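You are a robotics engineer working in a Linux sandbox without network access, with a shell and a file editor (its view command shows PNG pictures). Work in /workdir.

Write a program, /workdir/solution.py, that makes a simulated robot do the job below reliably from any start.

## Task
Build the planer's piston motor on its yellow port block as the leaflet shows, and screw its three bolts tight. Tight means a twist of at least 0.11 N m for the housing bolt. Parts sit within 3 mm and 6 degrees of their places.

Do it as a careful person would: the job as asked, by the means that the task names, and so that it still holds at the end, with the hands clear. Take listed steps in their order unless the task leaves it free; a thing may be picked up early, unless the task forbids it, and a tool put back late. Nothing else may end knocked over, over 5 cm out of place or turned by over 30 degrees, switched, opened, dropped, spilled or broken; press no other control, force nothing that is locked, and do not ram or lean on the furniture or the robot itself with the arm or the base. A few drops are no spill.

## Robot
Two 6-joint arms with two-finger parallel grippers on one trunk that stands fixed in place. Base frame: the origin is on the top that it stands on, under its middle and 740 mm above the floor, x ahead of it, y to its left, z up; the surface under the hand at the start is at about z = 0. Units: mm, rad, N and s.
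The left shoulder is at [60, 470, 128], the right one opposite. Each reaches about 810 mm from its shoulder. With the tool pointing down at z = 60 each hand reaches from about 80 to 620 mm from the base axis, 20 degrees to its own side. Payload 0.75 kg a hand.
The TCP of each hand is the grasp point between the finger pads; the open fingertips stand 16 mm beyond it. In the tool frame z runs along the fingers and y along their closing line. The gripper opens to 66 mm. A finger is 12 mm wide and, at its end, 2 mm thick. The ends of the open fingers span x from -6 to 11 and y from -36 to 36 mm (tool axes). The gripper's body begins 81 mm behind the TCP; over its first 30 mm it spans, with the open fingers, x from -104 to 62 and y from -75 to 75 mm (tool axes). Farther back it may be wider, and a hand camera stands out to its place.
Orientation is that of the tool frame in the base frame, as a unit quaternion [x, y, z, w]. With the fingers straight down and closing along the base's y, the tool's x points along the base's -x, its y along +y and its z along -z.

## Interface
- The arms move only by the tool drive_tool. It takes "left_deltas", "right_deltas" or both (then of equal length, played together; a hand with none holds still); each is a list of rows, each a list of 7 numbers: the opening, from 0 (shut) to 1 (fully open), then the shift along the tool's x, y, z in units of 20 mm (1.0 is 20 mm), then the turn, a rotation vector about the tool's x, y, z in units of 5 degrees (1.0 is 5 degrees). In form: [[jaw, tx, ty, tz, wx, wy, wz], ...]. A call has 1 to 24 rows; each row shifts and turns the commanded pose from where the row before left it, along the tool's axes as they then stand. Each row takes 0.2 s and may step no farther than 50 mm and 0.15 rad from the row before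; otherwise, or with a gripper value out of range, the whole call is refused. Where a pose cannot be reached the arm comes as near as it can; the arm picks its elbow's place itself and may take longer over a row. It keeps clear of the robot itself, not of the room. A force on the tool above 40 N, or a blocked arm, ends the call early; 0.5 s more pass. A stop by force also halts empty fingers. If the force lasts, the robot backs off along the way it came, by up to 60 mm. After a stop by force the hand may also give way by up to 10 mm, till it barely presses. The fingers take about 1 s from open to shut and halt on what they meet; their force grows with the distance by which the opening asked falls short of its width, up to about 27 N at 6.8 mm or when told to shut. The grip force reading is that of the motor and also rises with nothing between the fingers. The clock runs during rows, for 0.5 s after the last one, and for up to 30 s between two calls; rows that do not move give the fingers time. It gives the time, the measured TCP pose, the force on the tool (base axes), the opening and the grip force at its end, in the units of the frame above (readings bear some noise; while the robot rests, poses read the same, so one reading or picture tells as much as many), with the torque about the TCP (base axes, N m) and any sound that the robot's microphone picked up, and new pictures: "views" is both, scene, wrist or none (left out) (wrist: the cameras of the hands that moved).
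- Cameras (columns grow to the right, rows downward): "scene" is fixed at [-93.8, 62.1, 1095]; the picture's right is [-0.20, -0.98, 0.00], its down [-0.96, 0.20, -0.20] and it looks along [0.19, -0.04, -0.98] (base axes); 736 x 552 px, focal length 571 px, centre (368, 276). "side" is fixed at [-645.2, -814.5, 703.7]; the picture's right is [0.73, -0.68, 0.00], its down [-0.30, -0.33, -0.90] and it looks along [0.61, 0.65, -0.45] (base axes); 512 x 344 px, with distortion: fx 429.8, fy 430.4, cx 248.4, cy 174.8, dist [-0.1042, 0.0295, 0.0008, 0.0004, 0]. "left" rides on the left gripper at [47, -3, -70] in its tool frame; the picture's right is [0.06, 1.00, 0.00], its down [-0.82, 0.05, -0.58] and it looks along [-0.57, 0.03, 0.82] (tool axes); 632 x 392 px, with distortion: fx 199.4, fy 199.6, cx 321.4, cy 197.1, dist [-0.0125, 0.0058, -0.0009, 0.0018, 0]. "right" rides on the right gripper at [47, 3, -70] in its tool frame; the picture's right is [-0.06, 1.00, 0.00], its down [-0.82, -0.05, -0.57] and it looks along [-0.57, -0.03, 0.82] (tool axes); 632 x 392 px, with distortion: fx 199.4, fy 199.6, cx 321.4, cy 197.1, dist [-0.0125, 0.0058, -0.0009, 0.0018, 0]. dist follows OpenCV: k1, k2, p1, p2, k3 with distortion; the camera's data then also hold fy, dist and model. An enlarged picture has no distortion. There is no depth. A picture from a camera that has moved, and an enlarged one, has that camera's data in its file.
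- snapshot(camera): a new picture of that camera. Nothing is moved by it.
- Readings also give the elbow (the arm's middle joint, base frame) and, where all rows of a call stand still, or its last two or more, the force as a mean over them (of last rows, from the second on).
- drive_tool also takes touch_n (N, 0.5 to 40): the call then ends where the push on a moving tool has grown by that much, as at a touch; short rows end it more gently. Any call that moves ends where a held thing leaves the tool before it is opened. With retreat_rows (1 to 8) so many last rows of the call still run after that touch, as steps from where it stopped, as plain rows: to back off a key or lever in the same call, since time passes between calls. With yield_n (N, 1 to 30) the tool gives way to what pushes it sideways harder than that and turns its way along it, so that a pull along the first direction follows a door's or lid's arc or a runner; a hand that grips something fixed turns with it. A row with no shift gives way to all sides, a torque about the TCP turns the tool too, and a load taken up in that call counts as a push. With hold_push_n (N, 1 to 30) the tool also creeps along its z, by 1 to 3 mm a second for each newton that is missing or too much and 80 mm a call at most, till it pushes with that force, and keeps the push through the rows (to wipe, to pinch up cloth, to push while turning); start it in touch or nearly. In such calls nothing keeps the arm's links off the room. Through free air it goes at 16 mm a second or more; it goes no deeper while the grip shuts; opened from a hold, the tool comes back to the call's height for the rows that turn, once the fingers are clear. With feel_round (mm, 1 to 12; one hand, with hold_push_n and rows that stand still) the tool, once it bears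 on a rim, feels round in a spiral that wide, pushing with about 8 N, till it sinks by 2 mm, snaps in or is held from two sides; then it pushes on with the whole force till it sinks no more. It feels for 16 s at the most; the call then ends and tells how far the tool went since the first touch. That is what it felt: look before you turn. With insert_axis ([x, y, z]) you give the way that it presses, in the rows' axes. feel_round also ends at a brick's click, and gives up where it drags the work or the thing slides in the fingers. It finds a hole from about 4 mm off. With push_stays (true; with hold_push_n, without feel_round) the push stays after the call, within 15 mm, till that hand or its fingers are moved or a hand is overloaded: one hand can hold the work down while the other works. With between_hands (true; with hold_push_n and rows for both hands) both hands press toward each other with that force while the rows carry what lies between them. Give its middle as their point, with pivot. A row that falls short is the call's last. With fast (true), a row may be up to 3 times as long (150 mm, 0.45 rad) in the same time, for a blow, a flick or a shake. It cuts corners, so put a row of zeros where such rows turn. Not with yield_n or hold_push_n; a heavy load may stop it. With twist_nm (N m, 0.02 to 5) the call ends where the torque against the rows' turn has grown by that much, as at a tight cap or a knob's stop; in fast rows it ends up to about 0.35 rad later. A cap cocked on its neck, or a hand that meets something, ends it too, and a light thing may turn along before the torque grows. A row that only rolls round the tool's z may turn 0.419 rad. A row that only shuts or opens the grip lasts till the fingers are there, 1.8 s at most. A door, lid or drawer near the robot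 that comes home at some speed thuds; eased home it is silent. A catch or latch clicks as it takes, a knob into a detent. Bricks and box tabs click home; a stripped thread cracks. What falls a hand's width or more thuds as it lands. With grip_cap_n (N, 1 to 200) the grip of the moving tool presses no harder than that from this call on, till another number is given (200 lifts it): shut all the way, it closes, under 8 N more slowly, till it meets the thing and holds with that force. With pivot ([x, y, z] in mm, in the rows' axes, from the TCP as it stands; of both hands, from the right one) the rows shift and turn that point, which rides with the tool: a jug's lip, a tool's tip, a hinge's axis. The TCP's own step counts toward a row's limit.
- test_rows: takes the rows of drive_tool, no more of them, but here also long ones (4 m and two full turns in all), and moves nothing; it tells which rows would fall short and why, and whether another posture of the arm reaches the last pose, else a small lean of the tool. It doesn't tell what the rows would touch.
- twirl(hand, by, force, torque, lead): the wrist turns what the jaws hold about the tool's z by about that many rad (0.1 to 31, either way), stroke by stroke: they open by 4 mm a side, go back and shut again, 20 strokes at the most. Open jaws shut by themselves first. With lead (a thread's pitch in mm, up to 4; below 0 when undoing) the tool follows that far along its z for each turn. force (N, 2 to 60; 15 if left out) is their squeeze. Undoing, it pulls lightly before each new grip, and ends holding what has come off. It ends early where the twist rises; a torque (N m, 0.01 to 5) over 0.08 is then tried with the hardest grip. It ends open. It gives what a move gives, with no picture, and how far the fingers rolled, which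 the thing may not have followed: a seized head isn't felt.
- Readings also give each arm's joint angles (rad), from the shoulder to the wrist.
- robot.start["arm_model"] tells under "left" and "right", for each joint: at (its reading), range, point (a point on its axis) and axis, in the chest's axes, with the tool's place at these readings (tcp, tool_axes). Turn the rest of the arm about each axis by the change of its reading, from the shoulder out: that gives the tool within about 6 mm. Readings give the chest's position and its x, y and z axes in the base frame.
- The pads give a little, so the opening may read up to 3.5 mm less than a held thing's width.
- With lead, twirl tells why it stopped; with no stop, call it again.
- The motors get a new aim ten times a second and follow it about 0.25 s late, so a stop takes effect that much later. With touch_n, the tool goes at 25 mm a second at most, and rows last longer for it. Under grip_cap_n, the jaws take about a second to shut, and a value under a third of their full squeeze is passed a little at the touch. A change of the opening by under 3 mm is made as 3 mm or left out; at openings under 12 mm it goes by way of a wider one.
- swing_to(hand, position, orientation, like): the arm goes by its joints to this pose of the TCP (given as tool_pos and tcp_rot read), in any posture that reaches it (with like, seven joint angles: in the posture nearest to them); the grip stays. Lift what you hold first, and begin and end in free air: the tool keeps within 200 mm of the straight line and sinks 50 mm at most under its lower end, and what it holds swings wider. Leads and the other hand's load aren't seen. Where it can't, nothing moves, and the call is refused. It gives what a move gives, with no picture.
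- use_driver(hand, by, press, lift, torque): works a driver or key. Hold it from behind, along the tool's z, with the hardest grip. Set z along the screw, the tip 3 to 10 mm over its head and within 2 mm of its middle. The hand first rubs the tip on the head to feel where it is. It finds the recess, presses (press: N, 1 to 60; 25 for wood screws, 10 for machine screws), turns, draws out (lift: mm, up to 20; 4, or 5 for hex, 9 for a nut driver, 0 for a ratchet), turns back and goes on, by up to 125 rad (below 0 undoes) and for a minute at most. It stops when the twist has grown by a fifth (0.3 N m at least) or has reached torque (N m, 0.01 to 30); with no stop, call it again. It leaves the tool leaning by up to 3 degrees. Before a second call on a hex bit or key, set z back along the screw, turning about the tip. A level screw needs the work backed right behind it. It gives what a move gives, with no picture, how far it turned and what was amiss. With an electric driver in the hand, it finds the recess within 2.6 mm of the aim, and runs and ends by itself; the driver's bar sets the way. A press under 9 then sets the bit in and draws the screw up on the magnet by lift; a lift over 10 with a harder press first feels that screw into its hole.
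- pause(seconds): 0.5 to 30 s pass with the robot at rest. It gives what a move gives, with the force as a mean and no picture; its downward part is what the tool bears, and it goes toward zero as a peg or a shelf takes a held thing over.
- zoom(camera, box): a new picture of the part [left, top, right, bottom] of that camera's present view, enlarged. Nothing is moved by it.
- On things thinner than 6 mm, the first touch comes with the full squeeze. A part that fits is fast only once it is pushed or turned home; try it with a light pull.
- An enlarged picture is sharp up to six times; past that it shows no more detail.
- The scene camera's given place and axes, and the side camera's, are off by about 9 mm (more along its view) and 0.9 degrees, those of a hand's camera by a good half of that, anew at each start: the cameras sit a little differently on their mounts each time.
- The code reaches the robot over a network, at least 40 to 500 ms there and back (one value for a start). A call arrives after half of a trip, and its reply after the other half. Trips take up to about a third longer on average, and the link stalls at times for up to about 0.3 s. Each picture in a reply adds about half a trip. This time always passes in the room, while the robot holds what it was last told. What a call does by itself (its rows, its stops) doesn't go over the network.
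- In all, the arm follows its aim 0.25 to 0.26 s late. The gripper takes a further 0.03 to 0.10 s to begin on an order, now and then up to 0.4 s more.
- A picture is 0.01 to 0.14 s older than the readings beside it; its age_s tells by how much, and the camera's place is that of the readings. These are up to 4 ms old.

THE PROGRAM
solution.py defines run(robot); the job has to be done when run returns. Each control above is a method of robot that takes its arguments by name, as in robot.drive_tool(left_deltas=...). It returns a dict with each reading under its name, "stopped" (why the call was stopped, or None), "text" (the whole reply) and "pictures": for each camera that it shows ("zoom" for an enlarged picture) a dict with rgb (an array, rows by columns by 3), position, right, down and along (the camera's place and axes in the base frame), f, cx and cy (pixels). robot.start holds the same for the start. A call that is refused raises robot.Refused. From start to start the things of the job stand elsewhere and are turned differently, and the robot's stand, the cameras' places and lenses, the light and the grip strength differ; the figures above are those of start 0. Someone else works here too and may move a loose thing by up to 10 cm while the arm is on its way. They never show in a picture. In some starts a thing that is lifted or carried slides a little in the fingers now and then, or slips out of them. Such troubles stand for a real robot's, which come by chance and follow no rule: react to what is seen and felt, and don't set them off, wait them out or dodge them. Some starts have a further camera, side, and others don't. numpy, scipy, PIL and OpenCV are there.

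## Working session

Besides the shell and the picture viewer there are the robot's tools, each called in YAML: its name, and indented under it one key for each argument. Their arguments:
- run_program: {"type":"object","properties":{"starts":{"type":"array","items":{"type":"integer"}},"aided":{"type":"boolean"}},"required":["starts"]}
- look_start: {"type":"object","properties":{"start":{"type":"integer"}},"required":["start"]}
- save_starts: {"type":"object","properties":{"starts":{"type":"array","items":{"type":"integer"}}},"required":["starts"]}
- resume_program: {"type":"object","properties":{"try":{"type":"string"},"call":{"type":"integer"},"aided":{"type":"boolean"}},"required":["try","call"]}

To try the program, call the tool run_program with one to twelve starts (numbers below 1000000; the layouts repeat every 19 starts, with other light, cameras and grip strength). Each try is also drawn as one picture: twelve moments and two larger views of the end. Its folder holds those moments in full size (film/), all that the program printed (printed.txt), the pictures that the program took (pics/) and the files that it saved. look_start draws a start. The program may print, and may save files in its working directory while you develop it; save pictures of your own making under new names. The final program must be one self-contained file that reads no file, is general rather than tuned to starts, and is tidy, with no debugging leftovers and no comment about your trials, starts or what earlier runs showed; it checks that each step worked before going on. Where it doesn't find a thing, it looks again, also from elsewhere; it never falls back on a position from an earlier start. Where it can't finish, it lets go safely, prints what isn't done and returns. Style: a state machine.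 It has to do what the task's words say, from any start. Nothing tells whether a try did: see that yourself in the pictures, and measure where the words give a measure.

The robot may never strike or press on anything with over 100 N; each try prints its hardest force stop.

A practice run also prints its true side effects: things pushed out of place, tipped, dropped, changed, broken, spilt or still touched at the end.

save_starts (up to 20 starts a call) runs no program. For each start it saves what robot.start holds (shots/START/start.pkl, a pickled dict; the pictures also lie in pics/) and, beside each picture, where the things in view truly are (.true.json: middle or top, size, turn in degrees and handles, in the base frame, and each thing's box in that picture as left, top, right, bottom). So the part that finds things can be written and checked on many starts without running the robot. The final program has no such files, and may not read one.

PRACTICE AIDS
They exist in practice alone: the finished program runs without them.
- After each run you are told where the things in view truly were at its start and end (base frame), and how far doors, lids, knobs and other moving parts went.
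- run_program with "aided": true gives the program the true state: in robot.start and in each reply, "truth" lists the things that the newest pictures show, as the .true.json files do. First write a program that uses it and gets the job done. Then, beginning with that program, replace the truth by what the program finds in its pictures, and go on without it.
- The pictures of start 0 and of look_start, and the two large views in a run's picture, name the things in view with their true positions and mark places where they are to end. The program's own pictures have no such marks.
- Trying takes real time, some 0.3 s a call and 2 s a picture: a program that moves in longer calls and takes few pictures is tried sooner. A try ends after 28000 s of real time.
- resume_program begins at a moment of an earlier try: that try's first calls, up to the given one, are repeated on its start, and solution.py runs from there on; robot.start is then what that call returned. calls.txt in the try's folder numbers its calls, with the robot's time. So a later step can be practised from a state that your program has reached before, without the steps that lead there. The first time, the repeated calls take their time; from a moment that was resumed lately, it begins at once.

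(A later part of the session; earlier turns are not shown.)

```bash
cd /workdir && cat src/00_head.py src/10_shapes.py src/15_parts.py
```

```text
"""Builds the piston motor on its port block and tightens the three housing bolts.

Every part is found and followed by fitting a model of its edges to the pictures. The hands are
steered joint by joint, with the joints' friction allowed for, until the held part is seen to stand
over its place. Units: mm, rad and N; poses are 4 x 4 matrices.
"""
import cv2
import numpy as np
from scipy.spatial.transform import Rotation

DEG = np.pi / 180
UP = np.array([0.0, 0.0, 1.0])
OPENING = 66.0
TIP = 18.15
STIFFNESS = np.array([100, 240, 220, 30, 40, 10]) * 1000.0


# ---------------------------------------------------------------------------------------- poses

def pose(position=(0, 0, 0), rotation=None):
    T = np.eye(4)
    T[:3, 3] = position
    if rotation is not None:
        T[:3, :3] = rotation
    return T


def rot(vector):
    return cv2.Rodrigues(np.asarray(vector, float))[0]


def rotvec(R):
    return Rotation.from_matrix(R).as_rotvec()


def upright(x=0.0, y=0.0, z=0.0, yaw=0.0):
    return pose((x, y, z), rot(UP * yaw))


def raised(T, height):
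    return pose(UP * height) @ T


def inv(T):
    return pose(-T[:3, :3].T @ T[:3, 3], T[:3, :3].T)


def apply(T, points):
    return np.asarray(points, float) @ T[:3, :3].T + T[:3, 3]


def moved(T, twist):
    """T shifted by twist[:3] and turned about its own origin by twist[3:], both in outer axes."""
    return pose(T[:3, 3] + twist[:3], rot(twist[3:]) @ T[:3, :3])


def twist_between(A, B):
    """The twist that takes pose A to pose B."""
    return np.r_[B[:3, 3] - A[:3, 3], rotvec(B[:3, :3] @ A[:3, :3].T)]


def spread(T, sigmas):
    """The covariance, in outer axes, of a twist with these spreads along and about T's own axes."""
    axes = np.kron(np.eye(2), T[:3, :3])
    return axes @ np.diag(np.square(sigmas)) @ axes.T


def carried(lever):
    """The matrix that refers a twist to a point `lever` away from its origin."""
    matrix = np.eye(6)
    matrix[:3, 3:] = np.cross(np.eye(3), lever).T
    return matrix


def yaw_of(T):
    return np.arctan2(T[1, 0] - T[0, 1], T[0, 0] + T[1, 1])


def tilt_of(T):
    return np.arccos(np.clip(T[2, 2], -1, 1))


def wrap(angle, period=2 * np.pi):
    return (angle + period / 2) % period - period / 2


def ring(radius, count, phase=0.0):
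    angles = phase + 2 * np.pi * np.arange(count) / count
    return np.c_[radius * np.cos(angles), radius * np.sin(angles)]


# --------------------------------------------------------------------------------------- shapes

def outline(discs, grow, spacing=1.0):
    """Evenly spaced points and outward normals on the convex hull of discs (x, y, radius)."""
    normals = ring(1.0, 720, 0.001)
    owner = np.argmax(normals @ discs[:, :2].T + discs[:, 2], axis=1)
    rim = discs[owner, :2] + normals * (discs[owner, 2:] + grow)
    rim, normals = np.r_[rim, rim[:1]], np.r_[normals, normals[:1]]
    along = np.r_[0, np.cumsum(np.linalg.norm(np.diff(rim, axis=0), axis=1))]
    count = max(12, int(along[-1] / spacing))
    stations = (np.arange(count) + 0.5) * along[-1] / count
    both = np.array([np.interp(stations, along, column) for column in np.c_[rim, normals].T]).T
    return both[:, :2], both[:, 2:]


def radii_between(profile, z0, z1):
    """The radii of a profile [(radius, z), ...] at the two ends of a slab, or None outside it."""
    for (ra, za), (rb, zb) in zip(profile, profile[1:]):
        if za <= z0 and z1 <= zb and zb > za:
            return [ra + (rb - ra) * (z - za) / (zb - za) for z in (z0, z1)]
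    return None


class Solid:
    """An upright solid with round holes.

    Its cross-section is the convex hull of `discs`, grown by the radius that `profile` gives for
    each height. `holes` is a list of (centres, profile). Profiles run from the bottom up; a third
    entry False in a profile's point marks an edge that is too faint to be looked for.
    """

    def __init__(self, profile, holes=(), discs=((0, 0, 0),), spacing=1.0):
        self.discs = np.array(discs, float)
        self.profile = [point[:2] for point in profile]
        self.rims = [(self.discs, point[0], point[1], 1) for point in profile if point[2:] != (False,)]
        bores = []
        for centres, bore in holes:
            centres = np.array(centres, float).reshape(-1, 2)
            bores.append((centres, [point[:2] for point in bore]))
            self.rims += [(np.array([[x, y, 0]]), point[0], point[1], -1)
                          for point in bore if point[2:] != (False,) for x, y in centres]
        self.spacing, self.top = spacing, self.profile[-1][1]
        self.faces = ring(1.0, 48)
        self.support = (self.faces @ self.discs[:, :2].T + self.discs[:, 2]).max(axis=1)
        levels = sorted({z for _, z in self.profile} | {z for _, bore in bores for _, z in bore})
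        self.slabs = []
        for z0, z1 in zip(levels, levels[1:]):
            outer = radii_between(self.profile, z0, z1)
            inner = [(centres, radii_between(bore, z0, z1)) for centres, bore in bores]
            if outer is not None:
                self.slabs.append((z0, z1, outer, [hole for hole in inner if hole[1] is not None]))

    def edges(self):
        """Points on the solid's rims, with the rims' directions there."""
        points, tangents = [np.zeros((0, 3))], [np.zeros((0, 3))]
        for discs, grow, z, _ in self.rims:
            rim, normals = outline(discs, grow, self.spacing)
            points.append(np.c_[rim, np.full(len(rim), z)])
            tangents.append(np.c_[-normals[:, 1], normals[:, 0], np.zeros(len(rim))])
        return np.vstack(points), np.vstack(tangents)

    def limbs(self, eye):
        """Points on the lines where a round solid's sides turn away from the eye."""
        points, tangents = [np.zeros((0, 3))], [np.zeros((0, 3))]
        centre = self.discs[0, :2]
        offset = eye[:2] - centre
        reach, bearing = np.hypot(*offset), np.arctan2(offset[1], offset[0])
        for (ra, za), (rb, zb) in zip(self.profile, self.profile[1:]):
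            if len(self.discs) == 1 and ra == rb and zb - za > 2.5 and reach > 1.2 * ra:
                heights = np.arange(za + 0.5, zb - 0.4, self.spacing)
                for angle in bearing + np.arccos(ra / reach) * np.array([-1, 1]):
                    points.append(np.c_[np.tile(centre + ring(ra, 1, angle)[0], (len(heights), 1)), heights])
                    tangents.append(np.tile(UP, (len(heights), 1)))
        return np.vstack(points), np.vstack(tangents)

    def gaps(self, points):
        """How far points lie outside the solid's widest outline."""
        return (points[:, :2] @ self.faces.T - self.support).max(axis=1) - max(radius for radius, _ in self.profile)

    def hides(self, points, eye, slack):
        """Which points the solid hides from the eye; it counts as thinner all round by `slack`."""
        hidden = np.zeros(len(points), bool)
        rays = eye - points
        rise = np.where(np.abs(rays[:, 2]) < 1e-6, 1e-6, rays[:, 2])
        for z0, z1, outer, holes in self.slabs:
            t = np.clip((np.array([[z0 + 0.02], [z1 - 0.02]]) - points[:, 2]) / rise, 0, 1)
            index = np.flatnonzero((t[0] != t[1]) & ~hidden)
            ends = points[index] + t[:, index, None] * rays[index]
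            share = (ends[..., 2] - z0) / (z1 - z0)
            crossed = self._crosses(ends[..., :2], outer[0] + (outer[1] - outer[0]) * share - slack)
            for centres, (ra, rb) in holes:
                gaps = np.linalg.norm(ends[:, :, None, :2] - centres, axis=3)
                crossed &= ~(gaps < (ra + (rb - ra) * share + slack)[..., None]).all(axis=0).any(axis=1)
            hidden[index[crossed]] = True
        return hidden

    def _crosses(self, ends, radii):
        if len(self.discs) == 1:
            a, step = ends[0] - self.discs[0, :2], ends[1] - ends[0]
            s = np.clip(-(a * step).sum(axis=1) / ((step ** 2).sum(axis=1) + 1e-9), 0, 1)
            return np.any([np.linalg.norm(a + u[:, None] * step, axis=1) < radii[0] + u * (radii[1] - radii[0])
                           for u in (s, 0 * s, 0 * s + 1)], axis=0)
        a, b = ends @ self.faces.T - self.support - radii[..., None]
        s = a / np.where(a == b, 1e-9, a - b)
        enter = np.where(a > 0, np.where(b > 0, 2, s), 0).max(axis=1)
        leave = np.where((b > 0) & (a <= 0), s, 1).min(axis=1)
        return enter < leave


class Shape:
    """A rigid thing made of solids. It looks the same after a turn by `period` about its z.

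    `lines` lists further edges, each as a row of points.
    """

    def __init__(self, name, solids, period=0.0, lines=()):
        self.name, self.solids, self.period = name, solids, period
        edges = [solid.edges() for solid in solids]
        for line in lines:
            steps = np.gradient(line, axis=0)
            edges.append((line, steps / np.linalg.norm(steps, axis=1, keepdims=True)))
        self.points, self.tangents = map(np.vstack, zip(*edges))
        self.height = max(solid.top for solid in solids)
        self.radius = np.hypot(*self.points[:, :2].T).max()

    def contours(self, eye):
        parts = [(self.points, self.tangents)] + [solid.limbs(eye) for solid in self.solids]
        return map(np.vstack, zip(*parts))

    def hides(self, points, eye, slack):
        return np.any([solid.hides(points, eye, slack) for solid in self.solids], axis=0)


AXIS = (0, 0)
LUGS = ring(47, 3)
BORES = ring(21.5, 9)
FLANGE = [(x, y, 10) for x, y in LUGS] + [(0, 0, 40)]
WASHERS = [(x, y) for x in (-63, 63) for y in (-73, 73)]
PINS = [(-24, 0), (24, 0)]
BLOCK = Shape("port block", [
    Solid([(0, 0), (0, 10)], discs=[(x, y, 8) for x in (-67, 67) for y in (-77, 77)], spacing=2),
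    *[Solid([(6.85, 10, False), (6.85, 11.3)], discs=[(x, y, 0)]) for x, y in WASHERS],
    Solid([(0, 10), (0, 44)], [(LUGS, [(4.1, 20, False), (4.1, 41.8), (6.4, 44)])], FLANGE),
    Solid([(32, 44), (32, 46.8), (30.8, 48)]),
    Solid([(10, 48), (10, 57.5), (8.5, 59)], [(AXIS, [(5.4, 48, False), (5.4, 57.5), (6.85, 59)])]),
    *[Solid([(2, 48), (2, 51, False), (0.5, 53, False)], discs=[(x, y, 0)], spacing=0.7) for x, y in PINS],
], 2 * np.pi)
VALVE = Shape("valve plate", [Solid([(29.5, 0), (29.5, 4.65, False), (29.15, 5)], [
    (AXIS, [(10.35, 0), (10.35, 3.8), (11.55, 5)]), (PINS, [(2.65, 0), (2.65, 3.8), (3.85, 5)])])], np.pi,
    [np.c_[ring(radius, 136, phase)[:35], np.full(35, 5)] for radius in (19, 23.9) for phase in (45 * DEG, 225 * DEG)])
BARREL = Shape("cylinder barrel", [
    Solid([(30, 0), (30, 39.8, False), (29.8, 40)], [(BORES, [(6.2, 5, False), (6.2, 39.2), (7, 40)])]),
    Solid([(10, 40), (10, 47.1), (9.1, 48)], [(AXIS, [(7.3, 40, False), (7.3, 47), (8.3, 48)])])], 40 * DEG)
GUIDE = Shape("ball guide", [Solid([(14.5, 0), (14.5, 7.6), (14.1, 8), (12.55, 8), (12.3, 11, False), (11.2, 14)],
                                   [(AXIS, [(11.3, 0, False), (10.35, 1), (10.35, 14)])], spacing=0.6)])
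RETAINER = Shape("piston retainer", [Solid([(30, 0), (30, 3.65, False), (29.65, 4)], [
    (AXIS, [(13, 0), (13, 4)]), (BORES, [(6.57, 0), (6.57, 4)])])], 40 * DEG)
PISTON = Shape("piston", [Solid([(6, 0), (6, 34.6), (5.2, 35.4), (5.2, 36.3, False), (5.9, 39, False),
                                 (5.9, 45, False), (7, 45), (7, 49)], spacing=0.5)])
SHAFT = Shape("drive shaft", [Solid([(5, 0), (5, 15, False), (5.8, 15, False), (5.8, 22, False), (7.2, 24, False),
                                     (7.2, 46.5, False), (9.5, 46.5), (9.5, 60), (8, 61.5), (8, 105.5), (6.5, 107)],
                                    spacing=0.6)])
THRUST = Shape("thrust plate", [Solid([(29.5, 0), (29.5, 4.65, False), (29.15, 5)],
                                      [(AXIS, [(9.95, 0), (9.95, 3.8), (11.15, 5)])])])
HOUSING = Shape("motor housing", [
    Solid([(36.4, 0), (36.4, 72, False)]),
    *[Solid([(10, 0), (10, 72, False)], discs=[(x, y, 0)]) for x, y in LUGS],
    Solid([(0, 72), (0, 79.8, False), (-0.2, 80)], [(LUGS, [(4.5, 72, False), (4.5, 78.8), (5.8, 80)])], FLANGE),
    Solid([(15.1, 80), (15.1, 98)], [(AXIS, [(8.8, 80, False), (8.8, 98)])])], 120 * DEG)
HEXAGON = np.c_[ring(1, 6, 30 * DEG), np.zeros(6)]
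BOLT = Shape("housing bolt", [
    Solid([(2.8, 0, False), (3.9, 2.7), (3.9, 88.5, False), (8.5, 88.5), (8.5, 90.5)], spacing=0.6),
    Solid([(0, 90.5), (0, 98.7)], discs=7.5 * HEXAGON, spacing=0.5),
    Solid([(0, 98.7, False), (0, 100)], discs=6.55 * HEXAGON, spacing=0.5),
], 60 * DEG, [np.linspace(corner + 91 * UP, corner + 98.3 * UP, 14) for corner in 7.5 * HEXAGON])

TRAY_HOLES = [(x, y) for x in (-46, 0, 46) for y in (-46, 0, 46)]
TRAY = Shape("piston tray", [
    Solid([(0, 0, False), (0, 4)], discs=[(x, y, 5) for x in (-58, 58) for y in (-78, 78)], spacing=2),
    Solid([(0, 4, False), (0, 18.3)], [(TRAY_HOLES, [(7.4, 4, False), (7.4, 18.3)])],
          [(x, y, 4) for x in (-59, 59) for y in (-59, 59)], spacing=1.5)], np.pi)
SHAFT_HOLE = (0, 69)
BOLT_HOLES = [(0, 23), (0, -23), (0, -69)]
STAND = Shape("bolt stand", [
    Solid([(0, 0, False), (0, 4)], discs=[(x, y, 5) for x in (-13, 13) for y in (-100, 100)], spacing=1.5),
    Solid([(0, 4, False), (0, 34)], [(SHAFT_HOLE, [(8.2, 4, False), (8.2, 34)]), (BOLT_HOLES, [(5.1, 4, False), (5.1, 34)])],
          [(x, y, 4) for x in (-14, 14) for y in (-81, 81)], spacing=1.5)], 2 * np.pi)
RAIL_TOP = 13.0
DISCS = {BARREL: 40, RETAINER: 4, VALVE: 5, THRUST: 5}
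WEIGHTS = {BARREL: 3.5, HOUSING: 3.0, SHAFT: 1.3, VALVE: 0.9, THRUST: 0.9}
```

```bash
cd /workdir && cat src/20_vision.py src/25_fingers.py src/30_estimate.py
```

```text
# --------------------------------------------------------------------------------------- vision

class View:
    """A picture without distortion. `mask` marks the pixels that the fingers cover."""

    def __init__(self, picture):
        self.rgb = picture["rgb"]
        self.f = picture["f"]
        self.centre = np.array([picture["cx"], picture["cy"]]) - 0.5
        axes = np.array([picture["right"], picture["down"], picture["along"]], float).T
        self.given = pose(picture["position"], Rotation.from_matrix(axes).as_matrix())
        self.image = cv2.GaussianBlur(32 * np.sqrt(self.rgb.astype(np.float32) + 16), (0, 0), 0.8)
        self.mask = np.zeros(self.rgb.shape[:2], np.uint8)

    def project(self, points):
        """Pixels of points given in the camera's frame."""
        return self.f * points[..., :2] / np.maximum(points[..., 2:], 1.0) + self.centre

    def shows(self, pixels, border=3):
        height, width = self.mask.shape
        u, v = np.round(pixels).astype(int).T
        inside = (u >= border) & (u < width - border) & (v >= border) & (v < height - border)
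        inside[inside] = self.mask[v[inside], u[inside]] == 0
        return inside

    def sample(self, image, pixels):
        u, v = (np.ascontiguousarray(pixels[..., i], np.float32) for i in (0, 1))
        return cv2.remap(image, u, v, cv2.INTER_LINEAR, borderMode=cv2.BORDER_REPLICATE)

    def normals(self, points, tangents):
        """Pixels of edge points, and the edges' normals in the picture."""
        pixels = self.project(points)
        step = self.project(points + 0.01 * tangents) - pixels
        step /= np.linalg.norm(step, axis=1, keepdims=True) + 1e-12
        return pixels, np.c_[step[:, 1], -step[:, 0]]

    def crossings(self, pixels, normals, reach):
        """Offsets and strengths (0 to 1) of the picture's edges that cross the given normals."""
        offsets = np.arange(-reach - 2, reach + 3, dtype=float)
        along = np.c_[-normals[:, 1], normals[:, 0]]
        line = pixels[:, None] + offsets[:, None] * normals[:, None]
        left, middle, right = (self.sample(self.image, line + k * along[:, None]) for k in (-1.2, 0, 1.2))
        smooth = (left + middle + right) / 3
        slope = np.linalg.norm(smooth[:, 2:] - smooth[:, :-2], axis=2) / 2
        askew = np.linalg.norm(right - left, axis=2)[:, 2:-2] / 2.4
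        before, here, after = slope[:, :-2], slope[:, 1:-1], slope[:, 2:]
        peak = (here > before) & (here >= after)
        shift = np.where(peak, 0.5 * (before - after) / np.minimum(before - 2 * here + after, -1e-6), 0)
        clear = np.maximum(here - 1.5 * askew, 0)
        return offsets[2:-2] + shift, np.where(peak, clear ** 2 / (clear ** 2 + 12.0 ** 2), 0)


def visible_edges(view, shape, T, others=()):
    """The shape's edge points that the view shows, with their directions, in the camera's frame.

    T is its pose in that frame, and `others` lists the (shape, pose) of what may hide it.
    """
    points, tangents = shape.contours(inv(T)[:3, 3])
    points, tangents = apply(T, points), tangents @ T[:3, :3].T
    keep = np.flatnonzero((points[:, 2] > 10) & view.shows(view.project(points)))
    for (screen, place), slack in [(other, -1.0) for other in others] + [((shape, T), 0.12)]:
        back = inv(place)
        keep = keep[~screen.hides(apply(back, points[keep]), back[:3, 3], slack)]
    return points[keep], tangents[keep]


class Fit:
    """A pose in the camera's frame, how well the picture bears it out, and what it tells of it."""

    def __init__(self, T, support=0.0, count=0, information=np.zeros((6, 6))):
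        self.T, self.support, self.count, self.information = T, support, count, information


def pixel_jacobian(view, points, normals, origin):
    """How edge points move along their normals under a twist about `origin`."""
    scale = view.f / points[:, 2:]
    pull = scale * np.c_[normals, -(normals * points[:, :2]).sum(axis=1) / points[:, 2]]
    return np.c_[pull, np.cross(points - origin, pull)]


def fit_edges(view, shape, T, prior, doubt, others, blur):
    """Refines a pose T whose edges may be off by `blur` pixels. `doubt` is the prior's covariance."""
    stiffness = np.linalg.inv(doubt)
    for stage, sigma in enumerate([s for s in (8, 5, 3, 2, 1.4) if s <= blur] + [1.0, 0.8]):
        if stage % 2 == 0:
            points, tangents = visible_edges(view, shape, T, others)
            if len(points) < 12:
                return Fit(prior)
            local, local_tangents = apply(inv(T), points), tangents @ T[:3, :3]
        anchors, normals = view.normals(apply(T, local), local_tangents @ T[:3, :3].T)
        offsets, strengths = view.crossings(anchors, normals, int(2.5 * sigma + 2))
        for _ in range(6):
            points = apply(T, local)
            gaps = offsets - ((view.project(points) - anchors) * normals).sum(axis=1)[:, None]
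            votes = strengths * np.exp(-0.5 * (gaps / sigma) ** 2)
            total = votes.sum(axis=1)
            pulls = (votes * gaps).sum(axis=1) / (total + 1e-9)
            weights = total / (total + 0.25) / (6 * sigma ** 2)
            J = pixel_jacobian(view, points, normals, T[:3, 3])
            information = J.T @ (J * weights[:, None])
            T = moved(T, np.linalg.solve(information + stiffness,
                                         J.T @ (weights * pulls) + stiffness @ twist_between(T, prior)))
    return Fit(T, votes.max(axis=1).mean(), len(points), information)


def shift_search(view, points, tangents, reach):
    """The turn about the camera, by up to `reach` pixels, that lays edge points best on the picture's edges."""
    pixels, normals = view.normals(points, tangents)
    scale = min(1.0, 24 / reach)
    reach = int(np.ceil(reach * scale))
    field = edge_field(cv2.resize(view.image, None, fx=scale, fy=scale, interpolation=cv2.INTER_AREA))
    field = cv2.copyMakeBorder(field, *[reach + 1] * 4, cv2.BORDER_CONSTANT, value=0)
    u, v = np.round((pixels + 0.5) * scale - 0.5).astype(int).T + 1
    template = np.zeros((np.ptp(v) + 1, np.ptp(u) + 1, 2), np.float32)
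    np.add.at(template, (v - v.min(), u - u.min()), doubled(normals))
    window = field[v.min():v.max() + 2 * reach + 1, u.min():u.max() + 2 * reach + 1]
    shift = (np.array(cv2.minMaxLoc(cv2.matchTemplate(window, template, cv2.TM_CCORR))[3]) - reach) / scale
    middle = pixels.mean(axis=0) - view.centre
    a, b = (np.r_[p, view.f] / np.linalg.norm(np.r_[p, view.f]) for p in (middle, middle + shift))
    return rot(np.cross(a, b))


def locate(view, shape, prior, doubt, others=()):
    """Fits a shape that is expected at `prior`, searching as widely as the covariance `doubt` asks."""
    points, tangents = visible_edges(view, shape, prior, others)
    if len(points) < 12:
        return Fit(prior)
    J = pixel_jacobian(view, points, view.normals(points, tangents)[1], prior[:3, 3])
    blur = np.sqrt(((J @ doubt) * J).sum(axis=1).max())
    axis = prior[:3, 2]
    swing = min(2 * np.sqrt(axis @ doubt[3:, 3:] @ axis), shape.period / 2)
    count = int(swing * shape.radius / 3 + 0.5)
    fits = []
    for yaw in np.arange(-count, count + 1) * swing / (count + 0.5):
        T = prior @ upright(yaw=yaw)
        fits.append(fit_edges(view, shape, T, prior, doubt, others, min(blur + 1, 3)))
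        if blur > 3 and fits[-1].count:
            turn = shift_search(view, *visible_edges(view, shape, T, others), 2.5 * blur)
            T = pose(turn @ T[:3, 3], (turn if blur > 25 else np.eye(3)) @ T[:3, :3])
            fits.append(fit_edges(view, shape, T, prior, doubt, others, 2 + blur / 4))

    def merit(fit):
        twist = twist_between(prior, fit.T)
        return fit.support - 0.004 * twist @ np.linalg.solve(doubt, twist)
    return max(fits, key=merit)


def doubled(directions):
    """Directions as vectors at twice their angle, so that opposite ones are alike."""
    x, y = directions[..., 0], directions[..., 1]
    return np.stack([x * x - y * y, 2 * x * y], axis=-1)


def edge_field(image, soften=1.0):
    """Each pixel's edge direction as a doubled vector, of length near 1 on a clear edge."""
    slopes = np.stack([cv2.Sobel(image, cv2.CV_32F, 1, 0), cv2.Sobel(image, cv2.CV_32F, 0, 1)], axis=-1) / 8
    field = doubled(slopes).sum(axis=2) / ((slopes ** 2).sum(axis=(2, 3)) + 14.0 ** 2)[..., None]
    return cv2.GaussianBlur(field.astype(np.float32), (0, 0), soften)


def plan_search(view, camera, shape, floor, area, count):
    """The `count` places where an upright shape standing at height `floor` matches the picture best.

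    `area` is (x0, y0, x1, y1). Gives (score, pose) pairs, best first.
    """
    cell = np.clip(shape.radius / 28, 1.0, 2.5)
    sight = camera[:3, 3] - np.array([area[0] + area[2], area[1] + area[3], 2 * floor]) / 2
    margin = int(shape.radius / cell) + 2
    xs, ys = (area[i] + cell * np.arange(-margin, int((area[i + 2] - area[i]) / cell) + margin + 1) for i in (0, 1))
    grid = np.stack(np.meshgrid(xs, ys), axis=-1)
    heights, shown = shape.points[:, 2], ~shape.hides(shape.points, sight, 0.12)
    levels = [z for z in np.unique(heights) if shown[heights == z].mean() > 0.6]
    image = cv2.GaussianBlur(view.image, (0, 0), max(0.3, 0.4 * cell * view.f / np.linalg.norm(sight)))
    fields = {}
    for z in levels:
        pixels = view.project(apply(inv(camera), np.dstack([grid, np.full(grid.shape[:2], floor + z)])))
        seen = view.shows(pixels.reshape(-1, 2)).reshape(grid.shape[:2])
        fields[z] = edge_field(view.sample(image, pixels)) * seen[..., None]
    best, best_yaw = np.full((len(ys) - 2 * margin, len(xs) - 2 * margin), -1.0), 0.0
    for yaw in np.arange(0, shape.period + 1e-6, 2 * cell / shape.radius):
        R, score = rot(UP * yaw), 0
        for z in levels:
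            template = np.zeros((2 * margin + 1, 2 * margin + 1, 2), np.float32)
            u, v = np.round(shape.points[heights == z] @ R[:2].T / cell).astype(int).T + margin
            np.add.at(template, (v, u), -doubled(shape.tangents[heights == z] @ R.T))
            score = score + cv2.matchTemplate(fields[z], template, cv2.TM_CCORR) / np.isin(heights, levels).sum()
        best_yaw = np.where(score > best, yaw, best_yaw)
        best = np.maximum(best, score)
    places = []
    for _ in range(count):
        v, u = np.unravel_index(best.argmax(), best.shape)
        places.append((best[v, u], upright(xs[u + margin], ys[v + margin], floor, best_yaw[v, u])))
        cv2.circle(best, (int(u), int(v)), int(20 / cell), -1.0, -1)
    return places


class Fingers:
    """The edges of a gripper's two fingers at one opening, in the tool frame."""

    period, radius = 0.0, 40.0
    NEAR, FAR, OUTER = np.array([[0.194, 0.105, -1], [-0.353, 0.098, -1], [0.198, 0.453, -1]])

    def __init__(self, width):
        near, far = np.array([7.8, width / 2 - 0.05, TIP]), np.array([-2.25, width / 2 - 0.05, TIP])
        outer = near + [0, 1.55, 0]
        lines = [(near, far, 24), (near, outer, 3), (near, near + 45 * self.NEAR, 30),
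                 (far, far + 45 * self.FAR, 45), (outer, outer + 45 * self.OUTER, 45)]
        points = np.vstack([np.linspace(a, b, 2 * count + 1)[1::2] for a, b, count in lines])
        tangents = np.vstack([np.tile((b - a) / np.linalg.norm(b - a), (count, 1)) for a, b, count in lines])
        knuckle, root = outer + 58 * self.OUTER, far + 78 * self.FAR
        cover = np.array([far, near, outer, knuckle, knuckle + [0, 90, 0], root + [0, 90, 0], root])
        mirror = np.array([1, -1, 1])
        self.points, self.tangents = np.r_[points, points * mirror], np.r_[tangents, tangents * mirror]
        self.covers = [cover, cover * mirror]

    def contours(self, eye):
        return self.points, self.tangents

    def hides(self, points, eye, slack):
        return np.zeros(len(points), bool)

    def mask(self, view, mount):
        """Marks the fingers in a view from the camera at `mount`."""
        for cover in self.covers:
            corners = np.round(view.project(apply(inv(mount), cover))).astype(np.int32)
            cv2.fillPoly(view.mask, [corners], 1)
            cv2.polylines(view.mask, [corners], True, 1, int(3 + view.f / 60))


# ------------------------------------------------------------------------------------- estimate

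class Thing:
    """A part or a fixture. It rests at `place`, or is carried by the arm `holder`."""

    def __init__(self, shape, T):
        self.shape, self.place, self.holder = shape, T, None

    @property
    def pose(self):
        return self.holder.tool() @ self.holder.grip if self.holder else self.place

    def nudge(self, twist):
        self.place = moved(self.place, twist)

    def source(self):
        """The member whose unknowns set the thing's pose, and how the pose changes with them."""
        if self.holder:
            return self.holder, self.holder.riding(self.holder.grip)[1]
        return self, np.eye(6)

    def corners(self, margin=0.0):
        """Points that enclose the thing."""
        rim = ring(self.shape.radius + margin, 12)
        return apply(self.pose, [(x, y, z) for x, y in rim for z in (0, self.shape.height)])


class SceneCamera:
    name = "scene"

    def __init__(self, robot, estimate):
        self.lens = View(robot.start["pictures"]["scene"])
        self.pose = self.lens.given
        estimate.reset(self, spread(self.pose, [7, 7, 14, 0.012, 0.012, 0.012]))

    def nudge(self, twist):
        self.pose = moved(self.pose, twist)

    def as_camera(self):
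        """The camera's pose, and how that changes with its six unknowns."""
        return self.pose, np.eye(6)


class Estimate:
    """A Kalman filter over six unknowns of each member: a pose, or an arm's joint offsets."""

    def __init__(self):
        self.members, self.P = [], np.zeros((0, 0))

    def span(self, member):
        if member not in self.members:
            self.members.append(member)
            self.P = np.pad(self.P, (0, 6))
        first = 6 * self.members.index(member)
        return slice(first, first + 6)

    def loosen(self, member, covariance):
        span = self.span(member)
        self.P[span, span] += covariance

    def reset(self, member, covariance):
        span = self.span(member)
        self.P[span], self.P[:, span] = 0, 0
        self.P[span, span] = covariance

    def sighting(self, eye, thing):
        """The pose in which a camera should see a thing, its covariance and its derivative."""
        camera, camera_jacobian = eye.as_camera()
        axes = np.kron(np.eye(2), camera[:3, :3].T)
        H = np.zeros((6, len(self.P)))
        member, jacobian = thing.source()
        H[:, self.span(member)] = axes @ jacobian
        H[:, self.span(eye)] = -axes @ carried(thing.pose[:3, 3] - camera[:3, 3]) @ camera_jacobian
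        T = inv(camera) @ thing.pose
        distance = np.linalg.norm(T[:3, 3])
        noise = np.diag(np.r_[[0.0007 * distance] * 3, [0.15 / thing.shape.radius] * 3] ** 2)
        noise[:3, :3] += 0.003 ** 2 * np.outer(T[:3, 3], T[:3, 3])
        return T, H @ self.P @ H.T + noise, H

    def update(self, eye, thing, fit):
        T, doubt, H = self.sighting(eye, thing)
        stiffness = np.linalg.inv(doubt)
        gain = self.P @ H.T @ stiffness
        self.P = self.P - gain @ (doubt - np.linalg.inv(stiffness + fit.information)) @ gain.T
        self.P = (self.P + self.P.T) / 2
        for member, step in zip(self.members, (gain @ twist_between(T, fit.T)).reshape(-1, 6)):
            member.nudge(step)
            self.loosen(member, np.diag((0.03 * step) ** 2))
```

```bash
cd /workdir && cat src/40_arm.py src/50_sight.py
```

```text
# ------------------------------------------------------------------------------------------ arms

JOINTS = [0, 1, 3, 4, 5, 6]
DOWN = np.diag([-1.0, 1.0, -1.0])


class Trouble(Exception):
    """A step did not go as it should."""


class Chain:
    """The kinematics of an arm's six joints in the base frame."""

    def __init__(self, start, side):
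        model = start["arm_model"][side]
        chest = pose(start["chest position"], np.array(start["chest axes"]).T)
        axes = np.array(model["axis"])[JOINTS] @ chest[:3, :3].T
        self.axes = axes / np.linalg.norm(axes, axis=1, keepdims=True)
        self.points = apply(chest, np.array(model["point"])[JOINTS])
        self.zero = np.array(model["at"])[JOINTS]
        self.tool = chest @ pose(model["tcp"], Rotation.from_matrix(np.array(model["tool_axes"]).T).as_matrix())

    def forward(self, joints):
        """The tool's pose and its twist for a unit turn of each joint."""
        T, axes, points = np.eye(4), [], []
        for axis, point, angle in zip(self.axes, self.points, joints - self.zero):
            axes.append(T[:3, :3] @ axis)
            points.append(apply(T, point))
            R = rot(axis * angle)
            T = T @ pose(point - R @ point, R)
        T = T @ self.tool
        return T, np.c_[np.cross(axes, T[:3, 3] - points), axes].T

    def inverse(self, target, joints):
        for _ in range(60):
            T, J = self.forward(joints)
            step = np.linalg.solve(J, twist_between(T, target))
            if np.abs(step).max() < 1e-6:
                return joints
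            joints = joints + step * min(1.0, 0.2 / np.abs(step).max())
        raise Trouble("a pose is out of reach")


class Friction:
    """A joint rests anywhere within `play` of its aim plus `sag`. Both grow with the arm's reach.

    Each joint has four terms: sag, play and their growth. They are learnt while the arm moves.
    """

    TERMS = np.array([[0, 20, 5, 0, 1, 0], [2.5, 17.5, 7.5, 2.5, 3, 3], [0, 5.5, 0, 0, 0, 0], [0, 3.1, 0, 0, 0, 0]]).T / 1000
    SPREADS = np.array([[2, 7, 4, 2, 3, 2], [1, 4, 2, 1, 1, 1], [0.5, 2, 1, 0.5, 0.5, 0.5], [0, 1, 0.5, 0, 0, 0]]).T / 1000
    DRIFT = np.array([0.4, 1, 0.8, 0.5, 0.7, 0.4]) / 1000
    NOISE = np.array([1.5, 3, 4, 2.5, 3.5, 2.5]) / 1000

    def __init__(self):
        self.terms, self.P = self.TERMS.copy(), np.array([np.diag(row ** 2) for row in self.SPREADS])

    def band(self, reach):
        """The joints' sag and play."""
        sag, play = (self.terms[:, :2] + self.terms[:, 2:] * (reach - 400) / 100).T
        return sag, np.maximum(play, 0.001)

    def learn(self, reach, heading, miss):
        for joint in np.flatnonzero(heading):
            self.P[joint, 0, 0] += self.DRIFT[joint] ** 2
            slope = np.kron([1, (reach - 400) / 100], [1, -heading[joint]])
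            shared = self.P[joint] @ slope
            gain = shared / (slope @ shared + self.NOISE[joint] ** 2)
            self.terms[joint] += gain * np.clip(miss[joint], -4 * self.NOISE[joint], 4 * self.NOISE[joint])
            self.P[joint] -= np.outer(gain, shared)


class Arm:
    """An arm with its gripper and camera.

    `joints` are the joint readings, `offsets` what the true angles differ from them, and `aim`
    what the motors were last told.
    """

    def __init__(self, robot, side, estimate):
        self.robot, self.name, self.estimate = robot, side, estimate
        self.chain = Chain(robot.start, side)
        self.offsets = np.zeros(6)
        self.friction = Friction()
        self.joints = self.aim = np.array(robot.start[side + "_joint angles"])[JOINTS]
        self.jaw, self.load, self.grip = 1.0, None, None
        self.lens = View(robot.start["pictures"][side])
        self.mount = inv(self.chain.tool) @ self.lens.given
        estimate.reset(self, np.eye(6) * 0.035 ** 2)
        self.take_reading(robot.start)

    def nudge(self, step):
        self.offsets = self.offsets + step

    def tool(self):
        """Where the tool truly is."""
        return self.chain.forward(self.joints + self.offsets)[0]

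    def riding(self, T):
        """The pose of a frame that is fixed to the tool, and how it changes with the joints."""
        tool, J = self.chain.forward(self.joints + self.offsets)
        return tool @ T, carried(tool[:3, :3] @ T[:3, 3]) @ J

    def as_camera(self):
        return self.riding(self.mount)

    def take_reading(self, reply):
        """Merges the coarse joint readings with the finer reading of the tool's position."""
        coarse = np.array(reply[self.name + "_joint angles"])[JOINTS]
        T, J = self.chain.forward(coarse)
        gap = reply[self.name + "_tool_pos"] - T[:3, 3]
        joints = coarse + J[:3].T @ np.linalg.solve(J[:3] @ J[:3].T + np.eye(3) * 120.0 ** 2, gap)
        self.estimate.loosen(self, np.eye(6) * (0.0003 ** 2 + 0.008 ** 2 * ((joints - self.joints) ** 2).sum()))
        self.joints, self.width = joints, reply[self.name + "_grip_width"]
        self.force = np.array(reply[self.name + "_force"])

    def drive(self, aims, **options):
        """Plays a list of joint aims. Raises Trouble where the robot stops the move."""
        rows, here = [], self.chain.forward(self.aim)[0]
        for aim in aims:
            there = self.chain.forward(aim)[0]
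            twist = twist_between(here, there)
            count = int(max(np.linalg.norm(twist[:3]) / 48, np.linalg.norm(twist[3:]) / 0.14)) + 1
            for _ in range(count):
                step = twist.reshape(2, 3) @ here[:3, :3] / count
                rows.append([self.jaw, *(step[0] / 20).tolist(), *(step[1] / (5 * DEG)).tolist()])
                here = moved(here, twist / count)
        self.aim = aims[-1]
        for first in range(0, len(rows), 24):
            reply = self.robot.drive_tool(**{self.name + "_deltas": rows[first:first + 24]}, **options)
            self.take_reading(reply)
            if reply["stopped"]:
                self.aim = self.joints
                raise Trouble(reply["stopped"])

    def reach(self, joints):
        return np.linalg.norm(self.chain.forward(joints)[0][:2, 3] - self.chain.points[0, :2])

    def band(self, joints):
        """The joints' sag and play in a posture, with the load's weight."""
        sag, play = self.friction.band(self.reach(joints))
        give = -self.chain.forward(joints)[1][2] * (WEIGHTS.get(self.load.shape, 0) if self.load else 0) / STIFFNESS
        return sag + give, play + 0.3 * np.abs(give)

    def follow(self, path, free=True):
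        """Leads the joints along a path of readings, then eases the aims so that nothing creeps on."""
        heading = np.sign(path[-1] - self.joints) * (np.abs(path[-1] - self.joints) > 2e-4)
        moving, aims, here = heading != 0, [], self.joints
        for joints in path:
            sag, play = self.band(joints)
            heading = np.where(moving & (np.abs(joints - here) > 2e-4), np.sign(joints - here), heading)
            if not aims:
                aims.append(np.where(moving, here - sag + 0.8 * heading * play, self.aim))
            aims.append(np.where(moving, joints - sag + heading * play, self.aim))
            here = joints
        self.drive(aims + [aims[-1]] * 2 + [aims[-1] - heading * play])
        if free:
            self.friction.learn(self.reach(here), heading, self.joints - here)

    def joints_for(self, target):
        return self.chain.inverse(target, self.joints + self.offsets) - self.offsets

    def line(self, start, goal, pace):
        """A path of readings that takes the tool straight from `start` to `goal`, `pace` mm a row."""
        ends = [self.chain.forward(joints)[0][:3, 3] for joints in (start, goal)]
        count = int(max(np.linalg.norm(ends[1] - ends[0]) / pace, np.abs(goal - start).max() / 0.11)) + 1
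        path = []
        for share in np.arange(1, count + 1) / count:
            joints = start + share * (goal - start)
            T = pose(ends[0] + share * (ends[1] - ends[0]), self.chain.forward(joints)[0][:3, :3])
            path.append(self.chain.inverse(T, joints))
        return path

    def move(self, *targets, pace=35.0, free=True):
        path = [self.joints]
        for target in targets:
            path += self.line(path[-1], self.chain.inverse(target, path[-1] + self.offsets) - self.offsets, pace)
        self.follow(path[1:], free)

    def trim(self, target, point, slack):
        """Takes out a small error with as few joints as will do, since the large ones stick most.

        `slack` is what may remain: the shifts of `point` (in the tool frame), then the tool's turns.
        """
        tool, J = self.chain.forward(self.joints + self.offsets)
        scale = carried(tool[:3, :3] @ point) / np.array(slack)[:, None]
        error, J = scale @ twist_between(tool, target), scale @ J
        if np.abs(error).max() < 1:
            return True
        for joints in ([3, 4, 5], [0, 3, 4, 5], [2, 3, 4, 5], [1, 3, 4, 5], [0, 2, 3, 4, 5], list(range(6))):
            step = np.zeros(6)
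            step[joints] = np.linalg.lstsq(J[:, joints], error, rcond=None)[0]
            if np.abs(error - J @ step).max() < 0.7:
                break
        self.follow([self.joints + step * (np.abs(J * step).max(axis=0) > 0.3)])
        return False

    def steer(self, target, point, slack):
        return any(self.trim(target, point, slack) for _ in range(7))

    def push(self, force):
        """Presses with a force (base axes) on what the tool touches."""
        J = self.chain.forward(self.joints + self.offsets)[1]
        give = J[:3].T @ force / STIFFNESS
        sag, play = self.band(self.joints)
        self.drive([self.joints - sag + give + np.clip(give / 0.004, -1, 1) * play] * 3)

    def relax(self):
        self.drive([self.joints - self.band(self.joints)[0]])

    def settle(self, target):
        """Swings to a pose in free air, which leaves the robot's own aim known again."""
        joints = self.joints_for(target)
        aim = joints - self.band(joints)[0]
        T = self.chain.forward(aim)[0]
        self.take_reading(self.robot.swing_to(
            hand=self.name, position=T[:3, 3].tolist(), like=np.insert(aim, 2, 0).tolist(),
            orientation=Rotation.from_matrix(T[:3, :3]).as_quat().tolist()))
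        self.aim = aim

    def set_jaw(self, width, **options):
        self.jaw = float(np.clip(width / OPENING, 0, 1))
        self.drive([self.aim], **options)

    def pointing_down(self, point, turn=0.0):
        """The tool's pose at `point`, fingers down, with the wrist rolled by `turn` from its middle."""
        dx, dy = np.asarray(point)[:2] - self.chain.points[0, :2]
        return pose(point, rot(UP * (np.arctan2(dy, dx) + turn)) @ DOWN)


# ---------------------------------------------------------------------------------------- sight

class Sight:
    """Takes pictures and keeps the estimate of where the things and the hands are."""

    def __init__(self, robot):
        self.robot, self.estimate, self.things = robot, Estimate(), []
        self.scene = SceneCamera(robot, self.estimate)
        self.left, self.right = (Arm(robot, side, self.estimate) for side in ("left", "right"))

    def picture(self, eye, points=None, most=3.5):
        """A new view, enlarged as far as still shows all the points."""
        size = np.array(eye.lens.mask.shape[::-1], float)
        half, middle = size / 2, size / 2
        if points is not None:
            pixels = np.clip(eye.lens.project(apply(inv(eye.as_camera()[0]), points)), 0, size)
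            half = half * max((np.ptp(pixels, axis=0) / size).max(), 1 / most)
            middle = np.clip((pixels.min(axis=0) + pixels.max(axis=0)) / 2, half, size - half)
        box = np.round(np.r_[middle - half, middle + half]).astype(int).tolist()
        view = View(self.robot.zoom(camera=eye.name, box=box)["pictures"]["zoom"])
        if eye is not self.scene:
            Fingers(eye.width).mask(view, eye.mount)
        return view

    def calibrate(self, arm):
        """Finds where the hand's camera sits, from the edges of the fingers."""
        view, fingers, nominal = self.picture(arm), Fingers(arm.width), inv(arm.mount)
        view.mask[:] = 0
        doubt = carried(nominal[:3, 3]) @ np.diag(np.square([4, 4, 5, 0.007, 0.007, 0.007])) @ carried(nominal[:3, 3]).T
        fits = []
        for depth in np.arange(-12, 13, 3):
            T = pose((0, 0, depth)) @ nominal
            T[:3, 3] = shift_search(view, *visible_edges(view, fingers, T), 30) @ T[:3, 3]
            fits.append(fit_edges(view, fingers, T, nominal, doubt, (), 3))
        fit = max(fits, key=lambda fit: fit.support)
        if fit.support > 0.55:
            arm.mount = inv(fit.T)
        return fit.support > 0.55

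    def screens(self, eye, thing):
        """What may hide part of a thing from a camera, as (shape, pose in the camera's frame)."""
        back = inv(eye.as_camera()[0])

        def cone(thing):
            middle = apply(back @ thing.pose, UP * thing.shape.height / 2)
            distance = np.linalg.norm(middle)
            return middle / distance, np.arcsin(min(1, np.hypot(thing.shape.radius, thing.shape.height / 2) / distance))
        axis, angle = cone(thing)
        return [(other.shape, back @ other.pose) for other in self.things
                if other is not thing and np.arccos(np.clip(cone(other)[0] @ axis, -1, 1)) < angle + cone(other)[1]]

    def observe(self, eye, view, thing, least=0.25):
        """Fits a thing in a view and takes the fit into the estimate. Tells whether it was seen."""
        T, doubt, _ = self.estimate.sighting(eye, thing)
        fit = locate(view, thing.shape, T, doubt, self.screens(eye, thing))
        if fit.support > least:
            self.estimate.update(eye, thing, fit)
        return fit.support > least

    def add(self, shape, T, slack, turn, lean=0.002):
        """Enters a thing that stands upright near T, within about `slack` mm and `turn` rad."""
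        thing = Thing(shape, T)
        self.things.append(thing)
        self.estimate.reset(thing, np.diag(np.square([slack, slack, 0.3, lean, lean, turn])))
        return thing

    def tiles(self, area):
        """Enlarged scene views that cover an area (x0, y0, x1, y1), each with its own part of it."""
        xs, ys = (np.linspace(area[i], area[i + 2], int((area[i + 2] - area[i]) / 300) + 2) for i in (0, 1))
        tiles = []
        for x0, x1 in zip(xs, xs[1:]):
            for y0, y1 in zip(ys, ys[1:]):
                corners = [(x, y, z) for x in (x0 - 40, x1 + 40) for y in (y0 - 40, y1 + 40) for z in (0, 50)]
                tiles.append((self.picture(self.scene, corners, 6), (x0, y0, x1, y1)))
        return tiles

    def forget(self, thing):
        if thing in self.things:
            self.things.remove(thing)

    def kind_of_disc(self, view, shape, T):
        """Which of the four parts with the same round outline a view shows at T."""
        supports = {}
        for rival, face in DISCS.items():
            place = T @ upright(z=DISCS[shape] - face)
            supports[rival] = locate(view, rival, place, spread(place, [0.7, 0.7, 3, 0.01, 0.01, 2])).support
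        return next(rival for rival in DISCS if supports[rival] > 0.85 * max(supports.values()))

    def search(self, eye, tiles, shape, floors, least):
        """Searches views, each in its own area, for a thing that is not yet known."""
        camera = eye.as_camera()[0]
        places = [(score, T, view) for view, area in tiles for floor in floors
                  for score, T in plan_search(view, camera, shape, floor, area, 4) if not self.occupied(T, shape)]
        fits = []
        for _, T, view in sorted(places, key=lambda place: -place[0])[:4]:
            seen = inv(camera) @ T
            fits.append((locate(view, shape, seen, spread(seen, [2, 2, 10, 0.015, 0.015, 0.03])), T, view))
        for fit, T, view in sorted(fits, key=lambda entry: -entry[0].support):
            if fit.support > least and (shape not in DISCS or self.kind_of_disc(view, shape, fit.T) is shape):
                thing = self.add(shape, T, 40, 0.1)
                self.estimate.update(eye, thing, fit)
                return thing
        return None

    def occupied(self, T, shape):
        """Whether a known thing stands where this one would."""
        return any(solid.gaps(apply(inv(thing.pose), [T[:3, 3]]))[0] < 0.3 * min(shape.radius, 30)
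                   for thing in self.things for solid in thing.shape.solids if solid.top > 3.5)

    def look(self, arm, *things, focus=None, margin=10.0):
        """One picture from a hand: checks its load and places the things. Tells which were seen."""
        focus = list(focus or things[-1:])
        if arm.load:
            focus.append(arm.load)
        view = self.picture(arm, np.vstack([thing.corners(margin) for thing in focus]))
        if arm.load:
            self.check_grip(arm, view)
        return [self.observe(arm, view, thing) for thing in things]

    def check_grip(self, arm, view):
        """Measures how the load sits in the fingers."""
        T = inv(arm.mount) @ arm.grip
        axes = np.kron(np.eye(2), arm.mount[:3, :3].T)
        lever = carried(arm.grip[:3, 3] - [0, 0, TIP - 4])
        doubt = axes @ lever @ np.diag(np.square([1.0, 0.5, 1.0, 0.008, 0.02, 0.03])) @ lever.T @ axes.T
        fit = locate(view, arm.load.shape, T, doubt)
        if fit.support < 0.15:
            raise Trouble("the %s is not seen in the fingers" % arm.load.shape.name)
        arm.grip = arm.mount @ fit.T
```

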